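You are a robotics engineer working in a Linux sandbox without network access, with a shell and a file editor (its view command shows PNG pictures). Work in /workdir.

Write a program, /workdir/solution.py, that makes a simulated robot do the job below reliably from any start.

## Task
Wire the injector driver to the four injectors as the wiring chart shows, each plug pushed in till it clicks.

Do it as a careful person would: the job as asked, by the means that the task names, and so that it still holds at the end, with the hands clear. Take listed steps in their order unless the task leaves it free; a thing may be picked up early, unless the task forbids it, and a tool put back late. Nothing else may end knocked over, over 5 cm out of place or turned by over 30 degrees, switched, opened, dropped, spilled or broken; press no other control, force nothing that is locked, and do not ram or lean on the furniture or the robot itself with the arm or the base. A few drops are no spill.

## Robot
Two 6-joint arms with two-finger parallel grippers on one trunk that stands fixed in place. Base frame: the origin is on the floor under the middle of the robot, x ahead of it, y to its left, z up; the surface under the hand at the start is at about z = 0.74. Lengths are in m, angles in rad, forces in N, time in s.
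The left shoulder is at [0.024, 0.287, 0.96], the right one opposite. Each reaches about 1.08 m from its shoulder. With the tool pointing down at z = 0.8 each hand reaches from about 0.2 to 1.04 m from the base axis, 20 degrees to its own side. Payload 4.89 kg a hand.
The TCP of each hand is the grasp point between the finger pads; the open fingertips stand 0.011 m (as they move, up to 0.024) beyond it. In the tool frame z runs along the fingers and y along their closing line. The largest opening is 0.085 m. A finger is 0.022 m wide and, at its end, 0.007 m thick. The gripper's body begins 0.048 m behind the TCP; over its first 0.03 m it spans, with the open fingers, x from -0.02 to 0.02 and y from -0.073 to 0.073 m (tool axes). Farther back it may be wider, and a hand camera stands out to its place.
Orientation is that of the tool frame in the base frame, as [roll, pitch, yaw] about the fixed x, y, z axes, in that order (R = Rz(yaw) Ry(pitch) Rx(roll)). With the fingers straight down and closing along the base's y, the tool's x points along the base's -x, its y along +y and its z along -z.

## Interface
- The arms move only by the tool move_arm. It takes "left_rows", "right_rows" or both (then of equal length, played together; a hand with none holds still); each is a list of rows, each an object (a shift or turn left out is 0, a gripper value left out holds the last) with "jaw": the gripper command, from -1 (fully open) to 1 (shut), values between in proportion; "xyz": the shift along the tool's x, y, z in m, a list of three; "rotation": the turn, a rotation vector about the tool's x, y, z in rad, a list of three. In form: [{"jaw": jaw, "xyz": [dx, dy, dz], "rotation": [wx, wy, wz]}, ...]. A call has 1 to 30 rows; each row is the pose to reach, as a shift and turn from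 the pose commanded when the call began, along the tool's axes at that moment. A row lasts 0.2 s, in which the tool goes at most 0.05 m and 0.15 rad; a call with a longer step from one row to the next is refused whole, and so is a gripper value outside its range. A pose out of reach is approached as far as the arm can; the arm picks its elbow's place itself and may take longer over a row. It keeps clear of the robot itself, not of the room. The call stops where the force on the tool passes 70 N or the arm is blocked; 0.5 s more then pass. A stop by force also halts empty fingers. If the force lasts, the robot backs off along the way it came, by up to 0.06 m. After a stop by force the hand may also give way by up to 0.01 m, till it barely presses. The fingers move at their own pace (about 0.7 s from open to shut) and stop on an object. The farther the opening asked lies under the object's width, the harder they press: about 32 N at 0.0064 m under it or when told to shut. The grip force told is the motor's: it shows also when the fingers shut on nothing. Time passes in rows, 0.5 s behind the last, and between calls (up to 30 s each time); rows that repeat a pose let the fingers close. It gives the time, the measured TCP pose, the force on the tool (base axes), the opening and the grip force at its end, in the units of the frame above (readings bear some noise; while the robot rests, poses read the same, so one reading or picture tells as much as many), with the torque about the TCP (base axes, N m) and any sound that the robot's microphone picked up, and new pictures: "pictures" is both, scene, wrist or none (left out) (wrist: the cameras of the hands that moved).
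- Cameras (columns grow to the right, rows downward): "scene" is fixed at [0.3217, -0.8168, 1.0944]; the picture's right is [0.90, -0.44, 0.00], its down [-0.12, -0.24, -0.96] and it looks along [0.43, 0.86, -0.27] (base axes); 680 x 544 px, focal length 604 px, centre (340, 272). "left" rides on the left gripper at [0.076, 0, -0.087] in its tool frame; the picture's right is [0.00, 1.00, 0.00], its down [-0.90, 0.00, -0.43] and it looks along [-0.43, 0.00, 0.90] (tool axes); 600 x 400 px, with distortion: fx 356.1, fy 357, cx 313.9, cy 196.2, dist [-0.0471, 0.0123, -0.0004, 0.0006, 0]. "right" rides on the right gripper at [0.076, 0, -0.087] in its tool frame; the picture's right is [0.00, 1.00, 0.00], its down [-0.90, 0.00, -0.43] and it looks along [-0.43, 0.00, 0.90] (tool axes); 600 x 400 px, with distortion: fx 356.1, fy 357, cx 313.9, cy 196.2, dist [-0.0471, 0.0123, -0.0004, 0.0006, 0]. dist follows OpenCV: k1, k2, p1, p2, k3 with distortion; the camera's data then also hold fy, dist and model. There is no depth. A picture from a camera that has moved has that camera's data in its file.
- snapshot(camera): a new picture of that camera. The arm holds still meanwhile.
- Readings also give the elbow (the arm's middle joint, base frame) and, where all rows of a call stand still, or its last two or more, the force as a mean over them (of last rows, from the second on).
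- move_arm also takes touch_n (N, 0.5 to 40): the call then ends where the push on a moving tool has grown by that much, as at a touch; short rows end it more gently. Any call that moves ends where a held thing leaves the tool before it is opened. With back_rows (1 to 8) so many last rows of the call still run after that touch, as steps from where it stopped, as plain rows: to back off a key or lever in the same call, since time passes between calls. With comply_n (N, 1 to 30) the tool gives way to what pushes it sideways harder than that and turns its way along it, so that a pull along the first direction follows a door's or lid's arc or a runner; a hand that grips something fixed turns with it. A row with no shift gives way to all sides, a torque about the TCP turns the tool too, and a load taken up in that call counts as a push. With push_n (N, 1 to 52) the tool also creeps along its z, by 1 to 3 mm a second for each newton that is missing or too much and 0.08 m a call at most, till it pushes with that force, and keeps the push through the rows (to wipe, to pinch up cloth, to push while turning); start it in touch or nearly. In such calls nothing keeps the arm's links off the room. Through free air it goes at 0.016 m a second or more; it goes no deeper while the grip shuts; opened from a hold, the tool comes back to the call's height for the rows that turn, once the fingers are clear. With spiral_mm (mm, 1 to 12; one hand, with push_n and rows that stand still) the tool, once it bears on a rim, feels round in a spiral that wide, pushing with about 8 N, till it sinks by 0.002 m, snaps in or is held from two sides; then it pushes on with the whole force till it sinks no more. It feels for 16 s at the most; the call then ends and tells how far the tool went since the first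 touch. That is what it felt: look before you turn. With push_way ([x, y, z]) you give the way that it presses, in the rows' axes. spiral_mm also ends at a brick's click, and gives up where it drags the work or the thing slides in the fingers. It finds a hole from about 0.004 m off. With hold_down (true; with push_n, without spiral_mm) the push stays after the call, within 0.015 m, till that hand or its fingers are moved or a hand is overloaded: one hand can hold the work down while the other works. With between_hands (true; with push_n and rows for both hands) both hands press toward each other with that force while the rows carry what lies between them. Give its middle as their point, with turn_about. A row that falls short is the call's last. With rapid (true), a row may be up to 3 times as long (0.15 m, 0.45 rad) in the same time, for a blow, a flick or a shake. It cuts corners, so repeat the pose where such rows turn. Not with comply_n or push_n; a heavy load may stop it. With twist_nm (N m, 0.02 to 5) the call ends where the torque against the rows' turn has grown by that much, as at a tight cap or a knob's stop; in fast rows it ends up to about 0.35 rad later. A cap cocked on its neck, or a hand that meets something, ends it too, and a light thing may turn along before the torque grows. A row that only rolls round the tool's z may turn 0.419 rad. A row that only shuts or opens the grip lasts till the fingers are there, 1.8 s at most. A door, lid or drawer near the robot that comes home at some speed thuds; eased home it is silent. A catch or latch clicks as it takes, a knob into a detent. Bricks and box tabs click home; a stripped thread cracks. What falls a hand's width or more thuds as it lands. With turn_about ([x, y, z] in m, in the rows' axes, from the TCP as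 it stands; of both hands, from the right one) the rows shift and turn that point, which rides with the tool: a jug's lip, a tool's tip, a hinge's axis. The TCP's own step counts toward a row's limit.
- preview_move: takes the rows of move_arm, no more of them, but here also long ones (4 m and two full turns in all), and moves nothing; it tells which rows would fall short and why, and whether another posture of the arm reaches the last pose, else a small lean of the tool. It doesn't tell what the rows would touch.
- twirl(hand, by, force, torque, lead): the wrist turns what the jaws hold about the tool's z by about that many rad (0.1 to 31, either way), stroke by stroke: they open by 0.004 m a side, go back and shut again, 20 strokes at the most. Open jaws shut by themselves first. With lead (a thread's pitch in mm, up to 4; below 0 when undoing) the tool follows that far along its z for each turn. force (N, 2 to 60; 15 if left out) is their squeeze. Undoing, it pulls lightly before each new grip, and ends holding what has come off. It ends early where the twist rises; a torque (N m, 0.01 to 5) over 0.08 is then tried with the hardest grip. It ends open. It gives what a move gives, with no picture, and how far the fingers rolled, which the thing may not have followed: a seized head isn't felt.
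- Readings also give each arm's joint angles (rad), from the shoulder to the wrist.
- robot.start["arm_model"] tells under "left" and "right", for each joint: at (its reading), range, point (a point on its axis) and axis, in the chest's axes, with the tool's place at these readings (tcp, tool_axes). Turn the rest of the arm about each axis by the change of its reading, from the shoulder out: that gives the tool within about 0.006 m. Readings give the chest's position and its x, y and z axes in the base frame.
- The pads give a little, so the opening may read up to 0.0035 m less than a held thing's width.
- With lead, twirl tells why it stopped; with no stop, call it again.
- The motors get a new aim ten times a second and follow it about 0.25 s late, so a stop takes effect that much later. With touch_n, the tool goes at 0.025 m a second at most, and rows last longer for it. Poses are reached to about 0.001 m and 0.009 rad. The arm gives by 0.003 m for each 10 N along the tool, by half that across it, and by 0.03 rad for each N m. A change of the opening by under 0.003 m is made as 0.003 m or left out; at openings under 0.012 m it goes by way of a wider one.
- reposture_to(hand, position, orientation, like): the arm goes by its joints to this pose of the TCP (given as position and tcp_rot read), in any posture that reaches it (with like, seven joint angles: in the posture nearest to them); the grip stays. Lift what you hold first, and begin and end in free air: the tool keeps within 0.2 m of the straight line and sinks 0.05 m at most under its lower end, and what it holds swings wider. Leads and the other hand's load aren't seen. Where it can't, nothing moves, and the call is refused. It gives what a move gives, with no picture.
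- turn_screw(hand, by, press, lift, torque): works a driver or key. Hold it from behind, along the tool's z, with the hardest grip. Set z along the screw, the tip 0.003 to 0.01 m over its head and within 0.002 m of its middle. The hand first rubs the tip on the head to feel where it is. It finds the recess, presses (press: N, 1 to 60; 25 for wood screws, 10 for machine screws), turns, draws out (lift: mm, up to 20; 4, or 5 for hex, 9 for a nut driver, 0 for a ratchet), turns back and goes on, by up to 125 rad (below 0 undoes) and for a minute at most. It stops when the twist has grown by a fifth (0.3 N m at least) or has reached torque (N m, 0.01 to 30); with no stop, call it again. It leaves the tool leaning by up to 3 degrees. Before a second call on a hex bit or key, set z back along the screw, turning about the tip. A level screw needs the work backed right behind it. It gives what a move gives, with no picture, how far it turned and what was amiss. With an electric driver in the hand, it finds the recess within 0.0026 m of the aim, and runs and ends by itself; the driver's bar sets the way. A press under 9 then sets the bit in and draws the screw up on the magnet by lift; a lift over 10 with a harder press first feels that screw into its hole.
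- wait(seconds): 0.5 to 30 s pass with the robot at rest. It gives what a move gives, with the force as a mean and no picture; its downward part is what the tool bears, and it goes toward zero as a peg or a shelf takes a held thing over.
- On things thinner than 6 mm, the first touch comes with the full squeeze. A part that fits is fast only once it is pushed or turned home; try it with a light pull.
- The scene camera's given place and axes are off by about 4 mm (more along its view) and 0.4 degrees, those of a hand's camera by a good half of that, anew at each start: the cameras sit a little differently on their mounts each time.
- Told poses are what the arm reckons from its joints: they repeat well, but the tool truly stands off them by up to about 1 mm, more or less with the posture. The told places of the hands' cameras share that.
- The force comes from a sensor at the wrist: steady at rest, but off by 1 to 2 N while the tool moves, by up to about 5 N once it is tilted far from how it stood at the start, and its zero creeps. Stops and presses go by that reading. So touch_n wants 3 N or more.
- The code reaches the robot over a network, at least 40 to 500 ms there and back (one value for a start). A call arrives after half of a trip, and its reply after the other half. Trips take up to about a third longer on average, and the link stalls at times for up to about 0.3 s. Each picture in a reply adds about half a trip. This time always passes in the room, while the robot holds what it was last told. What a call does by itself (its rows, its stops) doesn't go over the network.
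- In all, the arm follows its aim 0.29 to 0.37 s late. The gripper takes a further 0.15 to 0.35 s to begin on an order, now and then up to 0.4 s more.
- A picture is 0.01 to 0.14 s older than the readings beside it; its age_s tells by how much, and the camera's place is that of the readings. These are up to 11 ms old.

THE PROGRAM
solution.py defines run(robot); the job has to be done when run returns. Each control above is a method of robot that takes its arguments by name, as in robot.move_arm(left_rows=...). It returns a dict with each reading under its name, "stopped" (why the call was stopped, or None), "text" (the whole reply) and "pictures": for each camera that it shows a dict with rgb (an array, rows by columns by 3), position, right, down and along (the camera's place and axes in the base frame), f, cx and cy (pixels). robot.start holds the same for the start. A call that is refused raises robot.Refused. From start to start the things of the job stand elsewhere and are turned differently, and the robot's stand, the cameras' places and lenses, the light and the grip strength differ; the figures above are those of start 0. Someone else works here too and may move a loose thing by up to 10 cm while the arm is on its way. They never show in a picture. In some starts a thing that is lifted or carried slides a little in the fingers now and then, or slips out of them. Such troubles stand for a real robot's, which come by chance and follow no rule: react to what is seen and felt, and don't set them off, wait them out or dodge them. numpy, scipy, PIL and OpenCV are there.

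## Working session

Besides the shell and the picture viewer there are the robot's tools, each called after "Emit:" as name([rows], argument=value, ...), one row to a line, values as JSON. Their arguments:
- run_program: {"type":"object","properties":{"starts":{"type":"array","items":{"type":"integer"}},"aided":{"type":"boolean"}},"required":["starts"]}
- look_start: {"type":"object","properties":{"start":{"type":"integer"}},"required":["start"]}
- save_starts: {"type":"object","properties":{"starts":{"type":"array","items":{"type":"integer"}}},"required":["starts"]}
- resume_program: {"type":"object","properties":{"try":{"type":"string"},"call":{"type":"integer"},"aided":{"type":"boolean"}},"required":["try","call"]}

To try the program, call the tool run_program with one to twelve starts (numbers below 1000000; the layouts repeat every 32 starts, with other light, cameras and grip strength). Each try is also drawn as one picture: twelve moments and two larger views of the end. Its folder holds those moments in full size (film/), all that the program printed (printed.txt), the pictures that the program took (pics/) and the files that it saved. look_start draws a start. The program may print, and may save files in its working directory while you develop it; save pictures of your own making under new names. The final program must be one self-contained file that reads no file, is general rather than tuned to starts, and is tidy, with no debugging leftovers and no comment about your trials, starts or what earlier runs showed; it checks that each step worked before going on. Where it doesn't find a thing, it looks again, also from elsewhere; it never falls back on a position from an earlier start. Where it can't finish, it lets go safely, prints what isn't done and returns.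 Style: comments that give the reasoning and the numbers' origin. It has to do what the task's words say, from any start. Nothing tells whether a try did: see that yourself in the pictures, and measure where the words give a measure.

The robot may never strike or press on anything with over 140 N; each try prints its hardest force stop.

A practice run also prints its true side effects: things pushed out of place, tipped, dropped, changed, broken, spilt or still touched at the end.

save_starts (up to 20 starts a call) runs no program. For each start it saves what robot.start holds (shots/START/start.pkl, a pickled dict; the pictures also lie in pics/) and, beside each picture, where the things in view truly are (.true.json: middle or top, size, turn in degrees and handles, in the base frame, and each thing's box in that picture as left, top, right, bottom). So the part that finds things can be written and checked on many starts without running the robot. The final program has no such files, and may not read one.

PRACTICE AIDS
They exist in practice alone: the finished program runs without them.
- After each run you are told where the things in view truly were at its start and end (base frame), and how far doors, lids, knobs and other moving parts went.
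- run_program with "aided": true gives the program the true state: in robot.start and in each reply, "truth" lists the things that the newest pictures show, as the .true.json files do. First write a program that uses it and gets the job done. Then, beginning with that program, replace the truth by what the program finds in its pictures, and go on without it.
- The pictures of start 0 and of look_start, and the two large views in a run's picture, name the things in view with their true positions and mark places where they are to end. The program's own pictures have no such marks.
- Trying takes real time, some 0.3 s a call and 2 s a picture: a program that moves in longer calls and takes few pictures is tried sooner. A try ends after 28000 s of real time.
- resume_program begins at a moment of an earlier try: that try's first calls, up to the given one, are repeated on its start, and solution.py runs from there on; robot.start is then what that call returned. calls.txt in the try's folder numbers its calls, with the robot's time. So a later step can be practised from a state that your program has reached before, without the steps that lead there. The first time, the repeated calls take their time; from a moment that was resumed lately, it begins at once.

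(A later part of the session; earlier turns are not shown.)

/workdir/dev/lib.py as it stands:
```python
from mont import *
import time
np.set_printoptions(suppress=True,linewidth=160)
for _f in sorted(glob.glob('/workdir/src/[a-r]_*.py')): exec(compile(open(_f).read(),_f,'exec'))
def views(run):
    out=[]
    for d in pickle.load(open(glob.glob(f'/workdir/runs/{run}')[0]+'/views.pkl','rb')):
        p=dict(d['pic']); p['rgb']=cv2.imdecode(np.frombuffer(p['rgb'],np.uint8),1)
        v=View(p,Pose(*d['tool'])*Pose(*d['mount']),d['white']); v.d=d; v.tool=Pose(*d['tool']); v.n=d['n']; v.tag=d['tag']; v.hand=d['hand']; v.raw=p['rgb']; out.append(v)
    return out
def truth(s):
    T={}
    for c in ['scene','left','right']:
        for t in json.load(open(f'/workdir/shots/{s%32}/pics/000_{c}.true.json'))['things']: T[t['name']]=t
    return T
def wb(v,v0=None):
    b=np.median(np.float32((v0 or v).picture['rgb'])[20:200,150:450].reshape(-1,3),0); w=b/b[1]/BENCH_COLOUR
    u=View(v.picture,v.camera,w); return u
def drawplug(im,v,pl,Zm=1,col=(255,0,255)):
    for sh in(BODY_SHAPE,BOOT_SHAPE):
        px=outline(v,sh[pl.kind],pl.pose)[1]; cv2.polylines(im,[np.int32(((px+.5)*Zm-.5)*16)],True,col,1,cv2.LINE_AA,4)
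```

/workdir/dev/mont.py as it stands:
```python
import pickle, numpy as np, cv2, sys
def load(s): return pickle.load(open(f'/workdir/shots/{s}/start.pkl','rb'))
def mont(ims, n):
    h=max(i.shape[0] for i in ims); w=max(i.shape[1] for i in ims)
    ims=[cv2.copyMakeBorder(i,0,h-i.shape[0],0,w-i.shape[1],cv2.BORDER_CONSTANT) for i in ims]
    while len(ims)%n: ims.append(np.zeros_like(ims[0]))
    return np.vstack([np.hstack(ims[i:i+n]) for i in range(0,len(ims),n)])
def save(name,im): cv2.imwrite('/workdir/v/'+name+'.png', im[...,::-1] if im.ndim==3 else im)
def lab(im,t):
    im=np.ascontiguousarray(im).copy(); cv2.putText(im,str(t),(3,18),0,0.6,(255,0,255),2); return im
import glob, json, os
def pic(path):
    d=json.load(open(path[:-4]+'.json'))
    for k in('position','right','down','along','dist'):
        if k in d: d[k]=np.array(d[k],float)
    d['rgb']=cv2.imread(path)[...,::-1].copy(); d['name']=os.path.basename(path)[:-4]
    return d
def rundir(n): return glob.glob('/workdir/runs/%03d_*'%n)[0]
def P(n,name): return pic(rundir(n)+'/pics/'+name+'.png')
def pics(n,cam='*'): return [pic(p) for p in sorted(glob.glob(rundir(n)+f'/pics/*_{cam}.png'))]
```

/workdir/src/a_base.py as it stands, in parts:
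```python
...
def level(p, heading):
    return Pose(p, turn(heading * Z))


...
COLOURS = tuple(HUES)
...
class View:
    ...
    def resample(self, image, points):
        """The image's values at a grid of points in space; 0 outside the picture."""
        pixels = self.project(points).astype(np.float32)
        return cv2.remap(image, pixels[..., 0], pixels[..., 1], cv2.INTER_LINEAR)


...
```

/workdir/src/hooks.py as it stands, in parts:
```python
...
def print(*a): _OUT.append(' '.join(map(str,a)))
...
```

```bash
cd /workdir && ls v | tail -30; ls runs/005_start0 runs/005_start0/film runs/006_start3; cat runs/005_start0/printed.txt | cut -c1-400 | tail -40; cat shots/0/pics/000_scene.true.json | head -c 3500
```

```text
a.png
b.png
c.png
sc0.png
sc1.png
sc2.png
sc3.png
runs/005_start0:
calls.txt
film
film.png
pics
printed.txt
solution.py

runs/005_start0/film:
00_35s.png
01_37s.png
02_48s.png
03_53s.png
04_59s.png
05_64s.png
06_77s.png
07_82s.png
08_90s.png
09_96s.png
10_108s.png
11_109s.png

runs/006_start3:
calls.txt
film
film.png
log.txt
pics
printed.txt
solution.py
views.pkl
go 55.6 left [0.795  0.1036 0.8033] -> [0.7939, 0.1042, 0.8036] [3.136, -0.002, -3.138] F [-4.9, 2.57, 1.51] T [0.04, -0.02, 0.07] w 0.016 31.7
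-1.2 0
go 57.0 left [0.787  0.103  0.8033] -> [0.7866, 0.1032, 0.8036] [3.14, 0.0, -3.14] F [0.43, -0.36, -0.54] T [0.05, 0.13, 0.02] w 0.016 31.3
go 59.2 left [0.795  0.103  0.8033] -> [0.7938, 0.104, 0.8033] [3.134, -0.002, -3.138] F [-5.31, 4.34, 1.51] T [0.04, 0.02, 0.09] w 0.016 32.1
0 0.6
go 60.6 left [0.787  0.1042 0.8039] -> [0.7869, 0.1041, 0.8037] [3.14, 0.0, -3.14] F [0.16, 0.11, -1.15] T [-0.04, 0.01, 0.02] w 0.016 31.8
go 62.9 left [0.795  0.1042 0.8039] -> [0.7937, 0.1043, 0.8034] [3.138, -0.002, -3.14] F [-3.76, 1.0, -0.34] T [0.03, 0.05, 0.03] w 0.016 32.1
0 1.2
go 64.3 left [0.787  0.1042 0.8045] -> [0.7869, 0.1044, 0.8045] [3.14, 0.0, -3.14] F [0.41, -0.33, -0.9] T [0.07, 0.11, 0.0] w 0.016 31.5
go 66.5 left [0.795  0.1042 0.8045] -> [0.7935, 0.1042, 0.8038] [3.138, -0.003, -3.14] F [-4.09, 0.53, -1.33] T [0.06, -0.02, 0.01] w 0.016 31.8
0 1.8
go 67.9 left [0.787  0.1042 0.8051] -> [0.7869, 0.1043, 0.8048] [3.14, 0.0, -3.14] F [0.35, -0.57, -0.72] T [0.06, 0.08, 0.02] w 0.0156 32.2
go 70.1 left [0.795  0.1042 0.8051] -> [0.7935, 0.1041, 0.8037] [3.138, -0.005, -3.14] F [-3.58, 1.47, -2.57] T [-0.01, 0.12, 0.03] w 0.0156 32.2
0 -0.6
go 71.5 left [0.787  0.1042 0.8027] -> [0.7867, 0.1043, 0.8026] [3.14, 0.0, -3.14] F [0.27, -0.4, -0.94] T [0.02, 0.08, 0.02] w 0.0156 32.2
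go 73.7 left [0.795  0.1042 0.8027] -> [0.7938, 0.1042, 0.803] [3.138, 0.0, -3.14] F [-5.36, 1.61, 2.34] T [0.05, 0.0, 0.05] w 0.0156 32.2
0 -1.2
go 75.1 left [0.787  0.1042 0.8021] -> [0.7868, 0.1042, 0.8021] [3.14, 0.0, -3.14] F [-0.06, 0.2, -1.07] T [-0.05, 0.06, 0.02] w 0.0156 31.6
go 77.2 left [0.795  0.1042 0.8021] -> [0.7917, 0.104, 0.8021] [3.138, -0.007, -3.14] F [-9.52, 1.31, 2.2] T [0.11, 0.12, 0.04] w 0.0156 31.2
0 -1.8
go 78.7 left [0.787  0.1042 0.8015] -> [0.7867, 0.1042, 0.8014] [3.14, 0.0, -3.14] F [0.25, -0.34, -0.83] T [0.07, 0.08, 0.0] w 0.0156 32.2
go 80.9 left [0.795  0.1042 0.8015] -> [0.7914, 0.1039, 0.8009] [3.14, -0.011, 3.141] F [-10.19, -0.13, 0.35] T [0.02, 0.26, 0.01] w 0.0156 32.2
go 82.3 left [0.785  0.1042 0.8033] -> [0.7846, 0.1039, 0.8031] [3.14, 0.0, -3.14] F [-0.05, -0.53, -0.68] T [0.07, 0.03, 0.01] w 0.0156 31.7
go 83.7 left [0.789  0.1022 0.8023] -> [0.7882, 0.1021, 0.8018] [3.14, 0.0, -3.14] F [0.06, -0.33, -0.55] T [0.03, 0.05, 0.02] w 0.0156 32.3
spiral
    ['the left tool went since the first touch: [0.0105, 0.0022, 0.0023]', 'heard: snap', 'stopped in row 4 (left hand): it sank and bears again, or is held from two sides; the commanded pose is now the measured one'] stopped in row 4 (left hand): it sank and bears again, or is held from two sides; the commanded pose is now the measured one
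go 89.6 left [0.789  0.1022 0.8023] -> [0.8017, 0.1041, 0.8042] [3.122, -0.033, 3.135] F [-9.11, 0.1, 1.25] T [-0.06, -0.39, -0.12] w 0.0156 31.8
go 91.3 left [0.789  0.1022 0.8023] -> [0.8017, 0.1041, 0.8041] [3.123, -0.035, 3.135] F [-1.71, -0.22, 2.73] T [0.05, -0.12, 0.02] w 0.0156 31.6
go 92.9 left [0.7875 0.1022 0.8023] -> [0.8017, 0.1042, 0.8041] [3.124, -0.033, 3.134] F [2.37, -1.8, 0.68] T [0.03, -0.17, -0.04] w 0.0156 32.5
go 94.5 left [0.786  0.1022 0.8023] -> [0.8016, 0.1042, 0.8041] [3.124, -0.032, 3.134] F [6.3, -1.42, -0.35] T [0.04, -0.27, -0.02] w 0.0156 31.7
go 96.1 left [0.7845 0.1022 0.8023] -> [0.8011, 0.1043, 0.804] [3.122, -0.03, 3.135] F [8.32, -0.71, -0.92] T [0.03, -0.26, -0.01] w 0.0156 31.4
go 97.7 left [0.783  0.1022 0.8023] -> [0.799, 0.1043, 0.8038] [3.124, -0.03, 3.135] F [8.87, -1.53, -1.36] T [0.05, -0.18, -0.01] w 0.0156 31.7
    ['heard: pop'] None
go 99.3 left [0.7815 0.1022 0.8023] -> [0.7943, 0.1041, 0.8041] [3.122, -0.037, 3.135] F [0.62, -0.4, -0.09] T [0.09, 0.07, 0.0] w 0.0156 31.9
go 100.9 left [0.78   0.1022 0.8023] -> [0.7933, 0.1043, 0.8041] [3.122, -0.037, 3.135] F [0.11, -0.91, -0.56] T [0.01, 0.12, 0.0] w 0.0156 31.8
go 102.5 left [0.7785 0.1022 0.8023] -> [0.7922, 0.1037, 0.8041] [3.122, -0.037, 3.135] F [0.62, -0.02, -0.4] T [-0.01, 0.06, 0.02] w 0.0156 31.9
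go 104.1 left [0.777  0.1022 0.8023] -> [0.7901, 0.1049, 0.8038] [3.122, -0.037, 3.135] F [0.3, -0.45, -0.44] T [0.06, 0.08, 0.02] w 0.0156 31.9
go 105.8 left [0.7755 0.1022 0.8023] -> [0.7888, 0.1043, 0.8039] [3.122, -0.037, 3.135] F [0.69, -0.47, -0.76] T [0.08, 0.15, 0.02] w 0.0156 32.0
go 107.4 left [0.774  0.1022 0.8023] -> [0.7874, 0.1037, 0.8039] [3.122, -0.037, 3.135] F [0.34, -0.45, -0.58] T [0.09, 0.07, 0.01] w 0.0156 31.6
go 108.4 left [0.774  0.1022 0.8023] -> [0.7874, 0.1037, 0.8039] [3.122, -0.037, 3.135] F [0.3, -0.51, -0.51] T [0.06, 0.1, 0.01] w 0.0156 31.6
{"time_s": 0.0, "things": [{"name": "red injector lead", "centre": [0.679, 0.026, 0.744], "corners": [[0.721, -0.191, 0.748], [0.602, 0.243, 0.748], [0.602, 0.243, 0.748], [0.721, -0.191, 0.748]], "top_z": 0.748, "box": [224, 296, 401, 373]}, {"name": "red round plug", "centre": [0.598, 0.265, 0.748], "size": [0.016, 0.016, 0.049], "yaw": 12.0, "tilt": 90, "foot_top_z": [0.74, 0.756], "box": [211, 289, 226, 300]}, {"name": "red square plug", "centre": [0.715, -0.212, 0.748], "size": [0.018, 0.016, 0.048], "yaw": 164.0, "tilt": 90, "foot_top_z": [0.74, 0.756], "box": [397, 372, 416, 392]}, {"name": "yellow injector lead", "centre": [0.595, -0.088, 0.743], "corners": [[0.587, -0.322, 0.748], [0.602, 0.147, 0.748], [0.602, 0.147, 0.748], [0.587, -0.322, 0.748]], "top_z": 0.748, "box": [238, 312, 357, 446]}, {"name": "yellow round plug", "centre": [0.603, 0.17, 0.748], "size": [0.016, 0.016, 0.049], "yaw": -2.0, "tilt": 90, "foot_top_z": [0.74, 0.756], "box": [229, 302, 242, 315]}, {"name": "yellow square plug", "centre": [0.586, -0.344, 0.748], "size": [0.018, 0.016, 0.048], "yaw": 178.0, "tilt": 90, "foot_top_z": [0.74, 0.756], "box": [355, 443, 384, 474]}, {"name": "green injector lead", "centre": [0.786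, -0.007, 0.743], "corners": [[0.787, -0.242, 0.748], [0.784, 0.228, 0.748], [0.784, 0.228, 0.748], [0.787, -0.242, 0.748]], "top_z": 0.748, "box": [315, 286, 462, 380]}, {"name": "green round plug", "centre": [0.784, 0.251, 0.748], "size": [0.016, 0.016, 0.049], "yaw": 0.0, "tilt": 90, "foot_top_z": [0.74, 0.756], "box": [305, 278, 317, 289]}, {"name": "green square plug", "centre": [0.787, -0.264, 0.748], "size": [0.018, 0.016, 0.048], "yaw": -180.0, "tilt": 90, "foot_top_z": [0.74, 0.756], "box": [461, 376, 491, 397]}, {"name": "blue injector lead", "centre": [0.672, 0.023, 0.743], "corners": [[0.698, 0.257, 0.748], [0.698, 0.257, 0.748], [0.642, -0.21, 0.748], [0.642, -0.21, 0.748]], "top_z": 0.748, "box": [269, 288, 354, 391]}, {"name": "blue round plug", "centre": [0.7, 0.279, 0.748], "size": [0.016, 0.016, 0.049], "yaw": -7.0, "tilt": 90, "foot_top_z": [0.74, 0.756], "box": [262, 280, 272, 291]}, {"name": "blue square plug", "centre": [0.639, -0.232, 0.748], "size": [0.018, 0.016, 0.048], "yaw": 173.0, "tilt": 90, "foot_top_z": [0.74, 0.756], "box": [351, 389, 373, 412]}]}
```

View /workdir/start0/pics/000_scene.png

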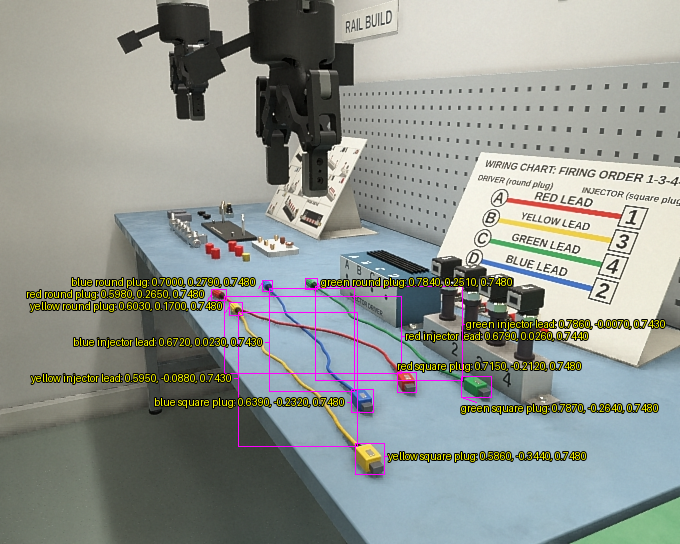

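```bash
cd /workdir/dev && cat > t5.py <<'E'
from lib import *
ims=[]
for s in range(1,13):
    V=views(f'006_start{s}')
    T=truth(s)
    # top-down ortho mosaic
    a,b=V[-2],V[-1]
    mid=(a.camera.p+b.camera.p)/2
    xs=np.arange(mid[0]+0.30,mid[0]-0.14,-0.0015); ys=np.arange(mid[1]+0.48,mid[1]-0.48,-0.0015)
    P=np.stack(np.broadcast_arrays(xs[:,None],ys[None],0.745),-1)
    A=a.resample(a.raw,P); B=b.resample(b.raw,P)
    im=np.where((ys>mid[1])[None,:,None],A,B)
    ims.append(lab(im,s))
save('a',mont(ims,3))
E
python t5.py; ls ../runs/004_start0/film
```

```text
00_0s.png
01_7s.png
02_19s.png
03_24s.png
04_30s.png
05_37s.png
06_42s.png
07_52s.png
08_58s.png
09_64s.png
10_72s.png
11_73s.png
```

View /workdir/v/a.png

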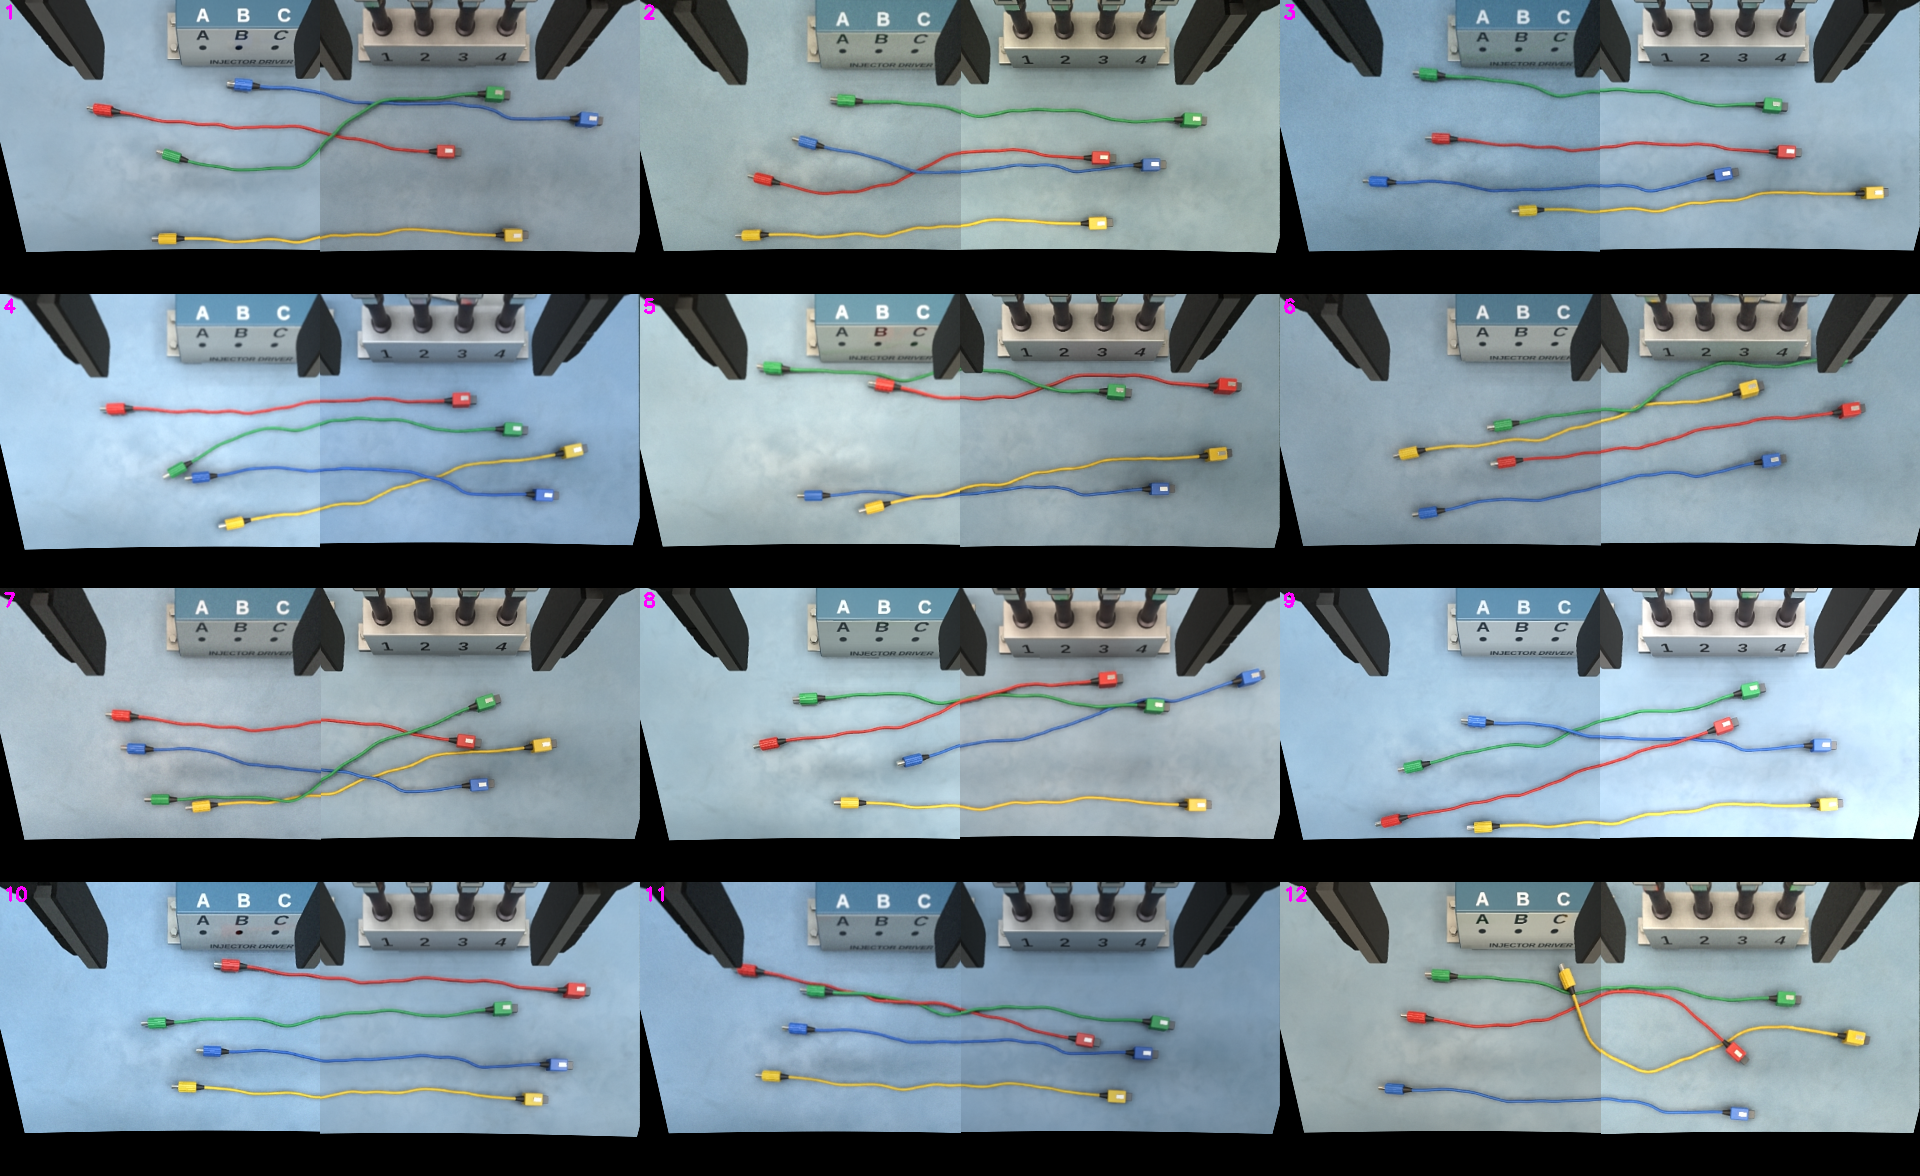

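View /workdir/runs/004_start0/film.png

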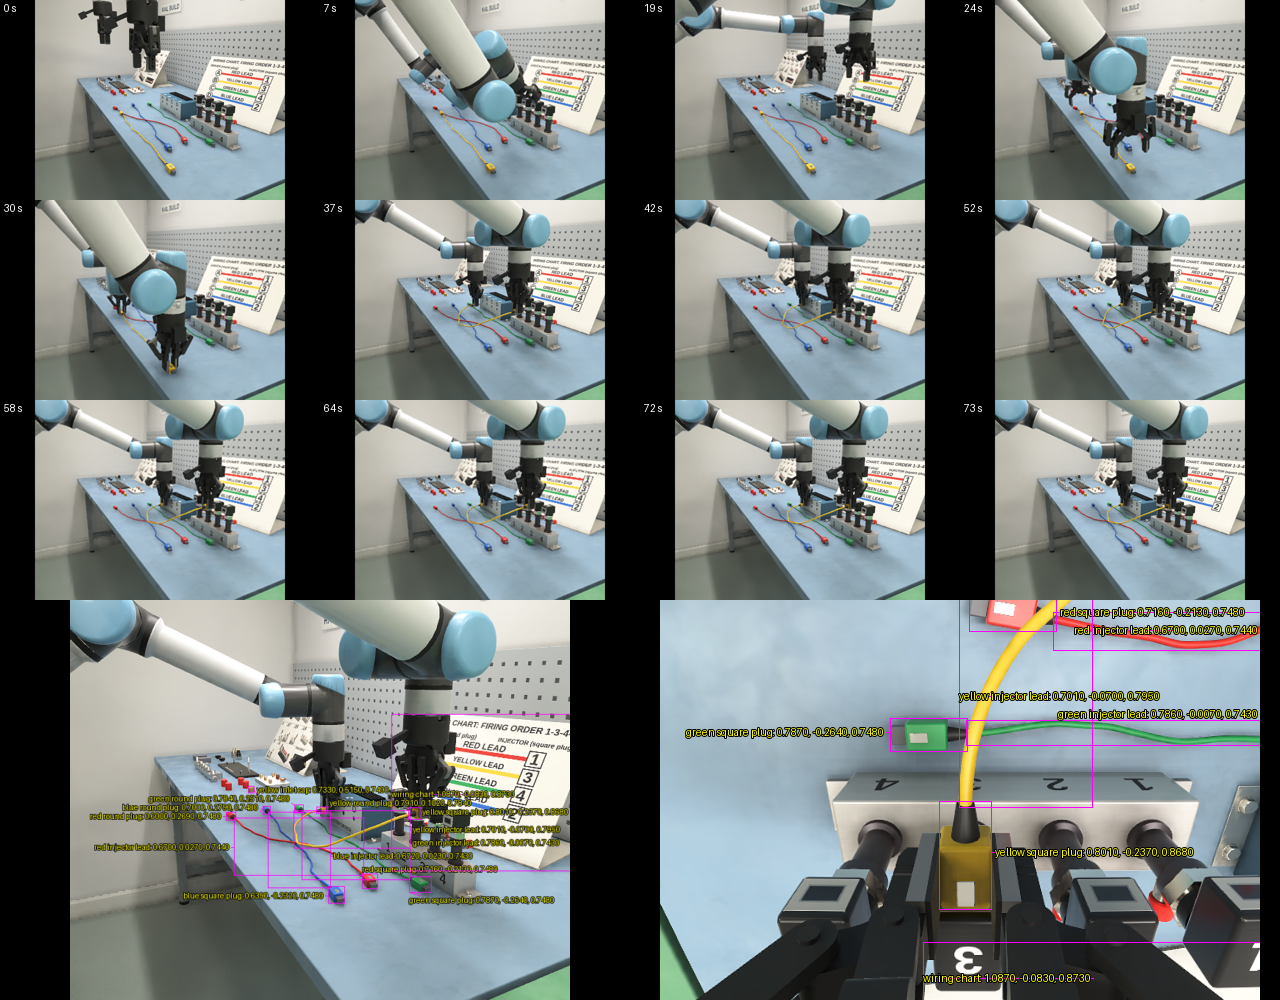

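```bash
cd /workdir/dev && cat > t6.py <<'E'
from lib import *
import re
ims=[]
s=3
V=views(f'006_start{s}')
log=open(f'/workdir/runs/006_start{s}/log.txt').read()
rows={m[0]:level(eval(m[1]),float(m[2])) for m in re.findall(r'ROW (\w+) (\[.*\]) (\S+)',log)}
for name,hand in(('round','left'),('square','right')):
    v=[v for v in V if v.hand==hand][2]
    ys=np.arange(0.15,-0.15,-0.0005); zs=np.arange(0.90,0.73,-0.0005)
    r=rows[name]
    P=np.stack(np.broadcast_arrays(r.p[0],r.p[1]+ys[None],zs[:,None]),-1)
    im=v.resample(v.raw,P).copy()
    for z in np.arange(0.74,0.9,0.02):
        k=int(round((0.9-z)/0.0005)); cv2.line(im,(0,k),(30,k),(255,0,0),1); cv2.line(im,(280,k),(320,k),(255,0,0),1); cv2.putText(im,'%.2f'%(z-.74),(32,k+4),0,0.4,(255,0,0))
    ims.append(im)
save('a',mont(ims,2))
for s in range(32):
    T=truth(s)
    print(s,[round(float(np.linalg.norm(np.subtract(T[c+' round plug']['centre'],T[c+' square plug']['centre']))),3) for c in COLOURS if c+' round plug' in T and c+' square plug' in T],end='; ')
d=load(0)['arm_model']['left']
print(d if not isinstance(d,dict) else {k:(v if k!='joints' else [(j['at'],j['range']) for j in v]) for k,v in d.items()})
E
python t6.py; cat m5.py | head -50
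```

```text
0 [0.491, 0.514, 0.515, 0.515]; 1 [0.514, 0.515, 0.49, 0.515]; 2 [0.502, 0.514, 0.515, 0.51]; 3 [0.514, 0.515, 0.514, 0.513]; 4 [0.514, 0.514, 0.503, 0.511]; 5 [0.508, 0.514, 0.512, 0.514]; 6 [0.515, 0.513, 0.505, 0.515]; 7 [0.513, 0.513, 0.502, 0.511]; 8 [0.512, 0.514, 0.514, 0.514]; 9 [0.515, 0.515, 0.514, 0.514]; 10 [0.515, 0.514, 0.514, 0.514]; 11 [0.514, 0.514, 0.512, 0.514]; 12 [0.479, 0.437, 0.514, 0.514]; 13 [0.515, 0.515, 0.514, 0.515]; 14 [0.515, 0.515, 0.515, 0.514]; 15 [0.514, 0.515, 0.514, 0.515]; 16 [0.514, 0.514, 0.513, 0.514]; 17 [0.515, 0.513, 0.515, 0.507]; 18 [0.504, 0.515, 0.515, 0.499]; 19 [0.515, 0.515, 0.515, 0.515]; 20 [0.512, 0.514, 0.509, 0.512]; 21 [0.514, 0.514, 0.515, 0.515]; 22 [0.515, 0.514, 0.515, 0.514]; 23 [0.514, 0.51, 0.516, 0.512]; 24 [0.514, 0.509, 0.514, 0.494]; 25 [0.514, 0.515, 0.515, 0.513]; 26 [0.514, 0.51, 0.513, 0.515]; 27 [0.515, 0.49, 0.515, 0.515]; 28 [0.515, 0.514, 0.514, 0.514]; 29 [0.514, 0.513, 0.515, 0.506]; 30 [0.514, 0.511, 0.514, 0.511]; 31 [0.513, 0.514, 0.514, 0.515]; {'at': [0.26599, 0.10908, 0.0, 1.60745, 1.71723, 1.57062, 0.26669], 'range': [[-2.96706, 2.96706], [-1.65806, 1.95477], [0.0, 0.0], [0.03491, 2.86234], [-1.15192, 4.76475], [-2.96706, 2.96706], [-3.05433, 3.05433]], 'point': [[0.06, 0.42, 0.0], [0.0237, 0.2869, 0.0], [0.0237, 0.2869, 0.0], [0.1028, 0.4011, 0.4225], [0.477, 0.2991, 0.3656], [0.4436, 0.1766, 0.3656], [0.5402, 0.1503, 0.2657]], 'axis': [[0.0, 0.0, -1.0], [0.2629, 0.9648, 0.0], [0.0, 0.0, 0.0], [0.2629, 0.9648, 0.0], [-0.2629, -0.9648, 0.0], [0.9648, -0.2629, 0.0007], [-0.0007, 0.0003, 1.0]], 'slides': [False, False, False, False, False, False, False], 'tcp': [0.5403, 0.1502, 0.1236], 'tool_axes': [[-1.0, -0.0007, -0.0007], [-0.0007, 1.0, -0.0003], [0.0007, -0.0003, -1.0]]}
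from geo import *
from scipy import ndimage as ndi
np.set_printoptions(suppress=True,linewidth=150)
M=Rot.from_euler('xyz',[-.445,0,np.pi/2]).as_matrix(); m0=np.array([.0758,0,-.087])
def toolcam(p,x):
    q=dict(p); q['position']=m0; q['right'],q['down'],q['along']=M.T; return Cam(q,x)
def sample(im,uv): return ndi.map_coordinates(im,[uv[...,1],uv[...,0]],order=1,mode='nearest')
def model(g):
    gap,tip,cor,th,base=g; P=[];Q=[];I=[]
    for s in(-1,1):
        for k,(a,b,n,out) in enumerate([([-.011,gap,-.024],[-.011,gap,.004],14,[-1,0,0]),([-.007,gap,tip],[.007,gap,tip],8,[0,0,1]),([cor,gap+.001,.0095],[cor,gap+.006,.0095],6,[1,0,0]),([.011,gap+th,-.003],[.011,gap+th,.005],4,[0,1,0]),([-.011,gap+.0008,base],[-.011,gap+.0024,base],3,[0,0,-1])]):
            a=np.array(a)*[1,s,1];b=np.array(b)*[1,s,1]
            for t in np.linspace(0,1,n): P.append(a+t*(b-a)); Q.append([(b-a),np.array(out)*[1,s,1]]); I.append(k)
    return np.array(P),np.array(Q),np.array(I)
def pn(c,P,Q):
    u=c.proj(P); t=c.proj(P+1e-2*Q[:,0])-u; n=t[:,::-1]*[1,-1]; n/=np.linalg.norm(n,axis=1)[:,None]
    o=c.proj(P+1e-3*Q[:,1])-u; return u,n*np.sign((o*n).sum(1))[:,None]
def fit(p,g):
    P,Q,I=model(g); G=cv2.GaussianBlur(p['rgb'].max(2).astype(np.float32),(0,0),.7)
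    u,n=pn(toolcam(p,np.zeros(6)),P,Q)
    S=np.stack(np.meshgrid(np.arange(-32,33),np.arange(-32,33)),-1).reshape(-1,1,2)
    sc=np.clip(np.log((sample(G,u+S+2*n)+10)/(sample(G,u+S-2*n)+10)),-.3,.7)
    tg=u.copy()
    for m in(P[:,1]<0,P[:,1]>0): tg[m]+=S[sc[:,m].mean(1).argmax(),0]
    w=np.ones(len(u)); x=np.zeros(6)
    for it in range(3):
        r=least_squares(lambda x:np.r_[((toolcam(p,x).proj(P)-tg)*n).sum(1)*w/.3,x[:3]/.0025,x[3:]/.0045],x,x_scale=.001,loss='soft_l1',f_scale=2); x=r.x
        if it==2: break
        u,n=pn(toolcam(p,x),P,Q); ts=np.arange(-4,4.01,.25)
        pr=sample(G,u[:,None]+ts[None,:,None]*n[:,None]); gr=ndi.gaussian_filter1d(pr,3,axis=1,order=1); k=gr[:,1:-1].argmax(1)+1; i=np.arange(len(u))
        a,b,c=gr[i,k-1],gr[i,k],gr[i,k+1]; off=ts[k]+.25*np.clip(.5*(a-c)/(a-2*b+c-1e-9),-1,1); tg=u+off[:,None]*n; w=(pr[:,-1]-pr[:,0]>40)*1.
    return x,r.fun[:-6]*.3,w,tg,n
g=np.array([.0426,.0105,.0100,.0075,-.027])
ps=[load(s)['pictures'][h] for s in range(32) for h in('left','right')]
for it in range(3):
    F=[fit(p,g) for p in ps]; X=np.array([f[0] for f in F]); I=model(g)[2]
    print(g.round(5),(X.mean(0)*1e3).round(2),(X.std(0)*1e3).round(2),[round(np.mean([f[1][I==k].sum() for f in F])/np.mean([f[2][I==k].sum() for f in F]),2) for k in range(5)],np.std([f[1] for f in F]).round(2))
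    # Gauss-Newton on g with poses marginalised
    H=np.zeros((5,5));B=np.zeros(5)
    for p,(x,r,w,tg,n) in zip(ps,F):
        w=w*(abs(r)<1)
        f=lambda z:np.r_[((toolcam(p,z[:6]).proj(model(z[6:])[0])-tg)*n).sum(1)*w/.3,z[:3]/.0025,z[3:6]/.0045]
        z=np.r_[x,g]; f0=f(z); J=np.array([(f(z+1e-6*e)-f0)/1e-6 for e in np.eye(11)]).T
        Pm=np.eye(len(f0))-J[:,:6]@np.linalg.pinv(J[:,:6]); A=Pm@J[:,6:]; H+=A.T@A; B-=A.T@f0
    H[0,0]+=1/.00005**2; B[0]+=(.0426-g[0])/.00005**2
    g=g+np.linalg.solve(H,B)
for h in('left','right'):
    for p in pics(3,h)[:11]:
        x,r,w,_,_=fit(p,g); print(p['name'],(x*1e3).round(1),r.std().round(2),w.sum(),toolcam(p,x).proj([-.02,0,.019]).round(2))
```

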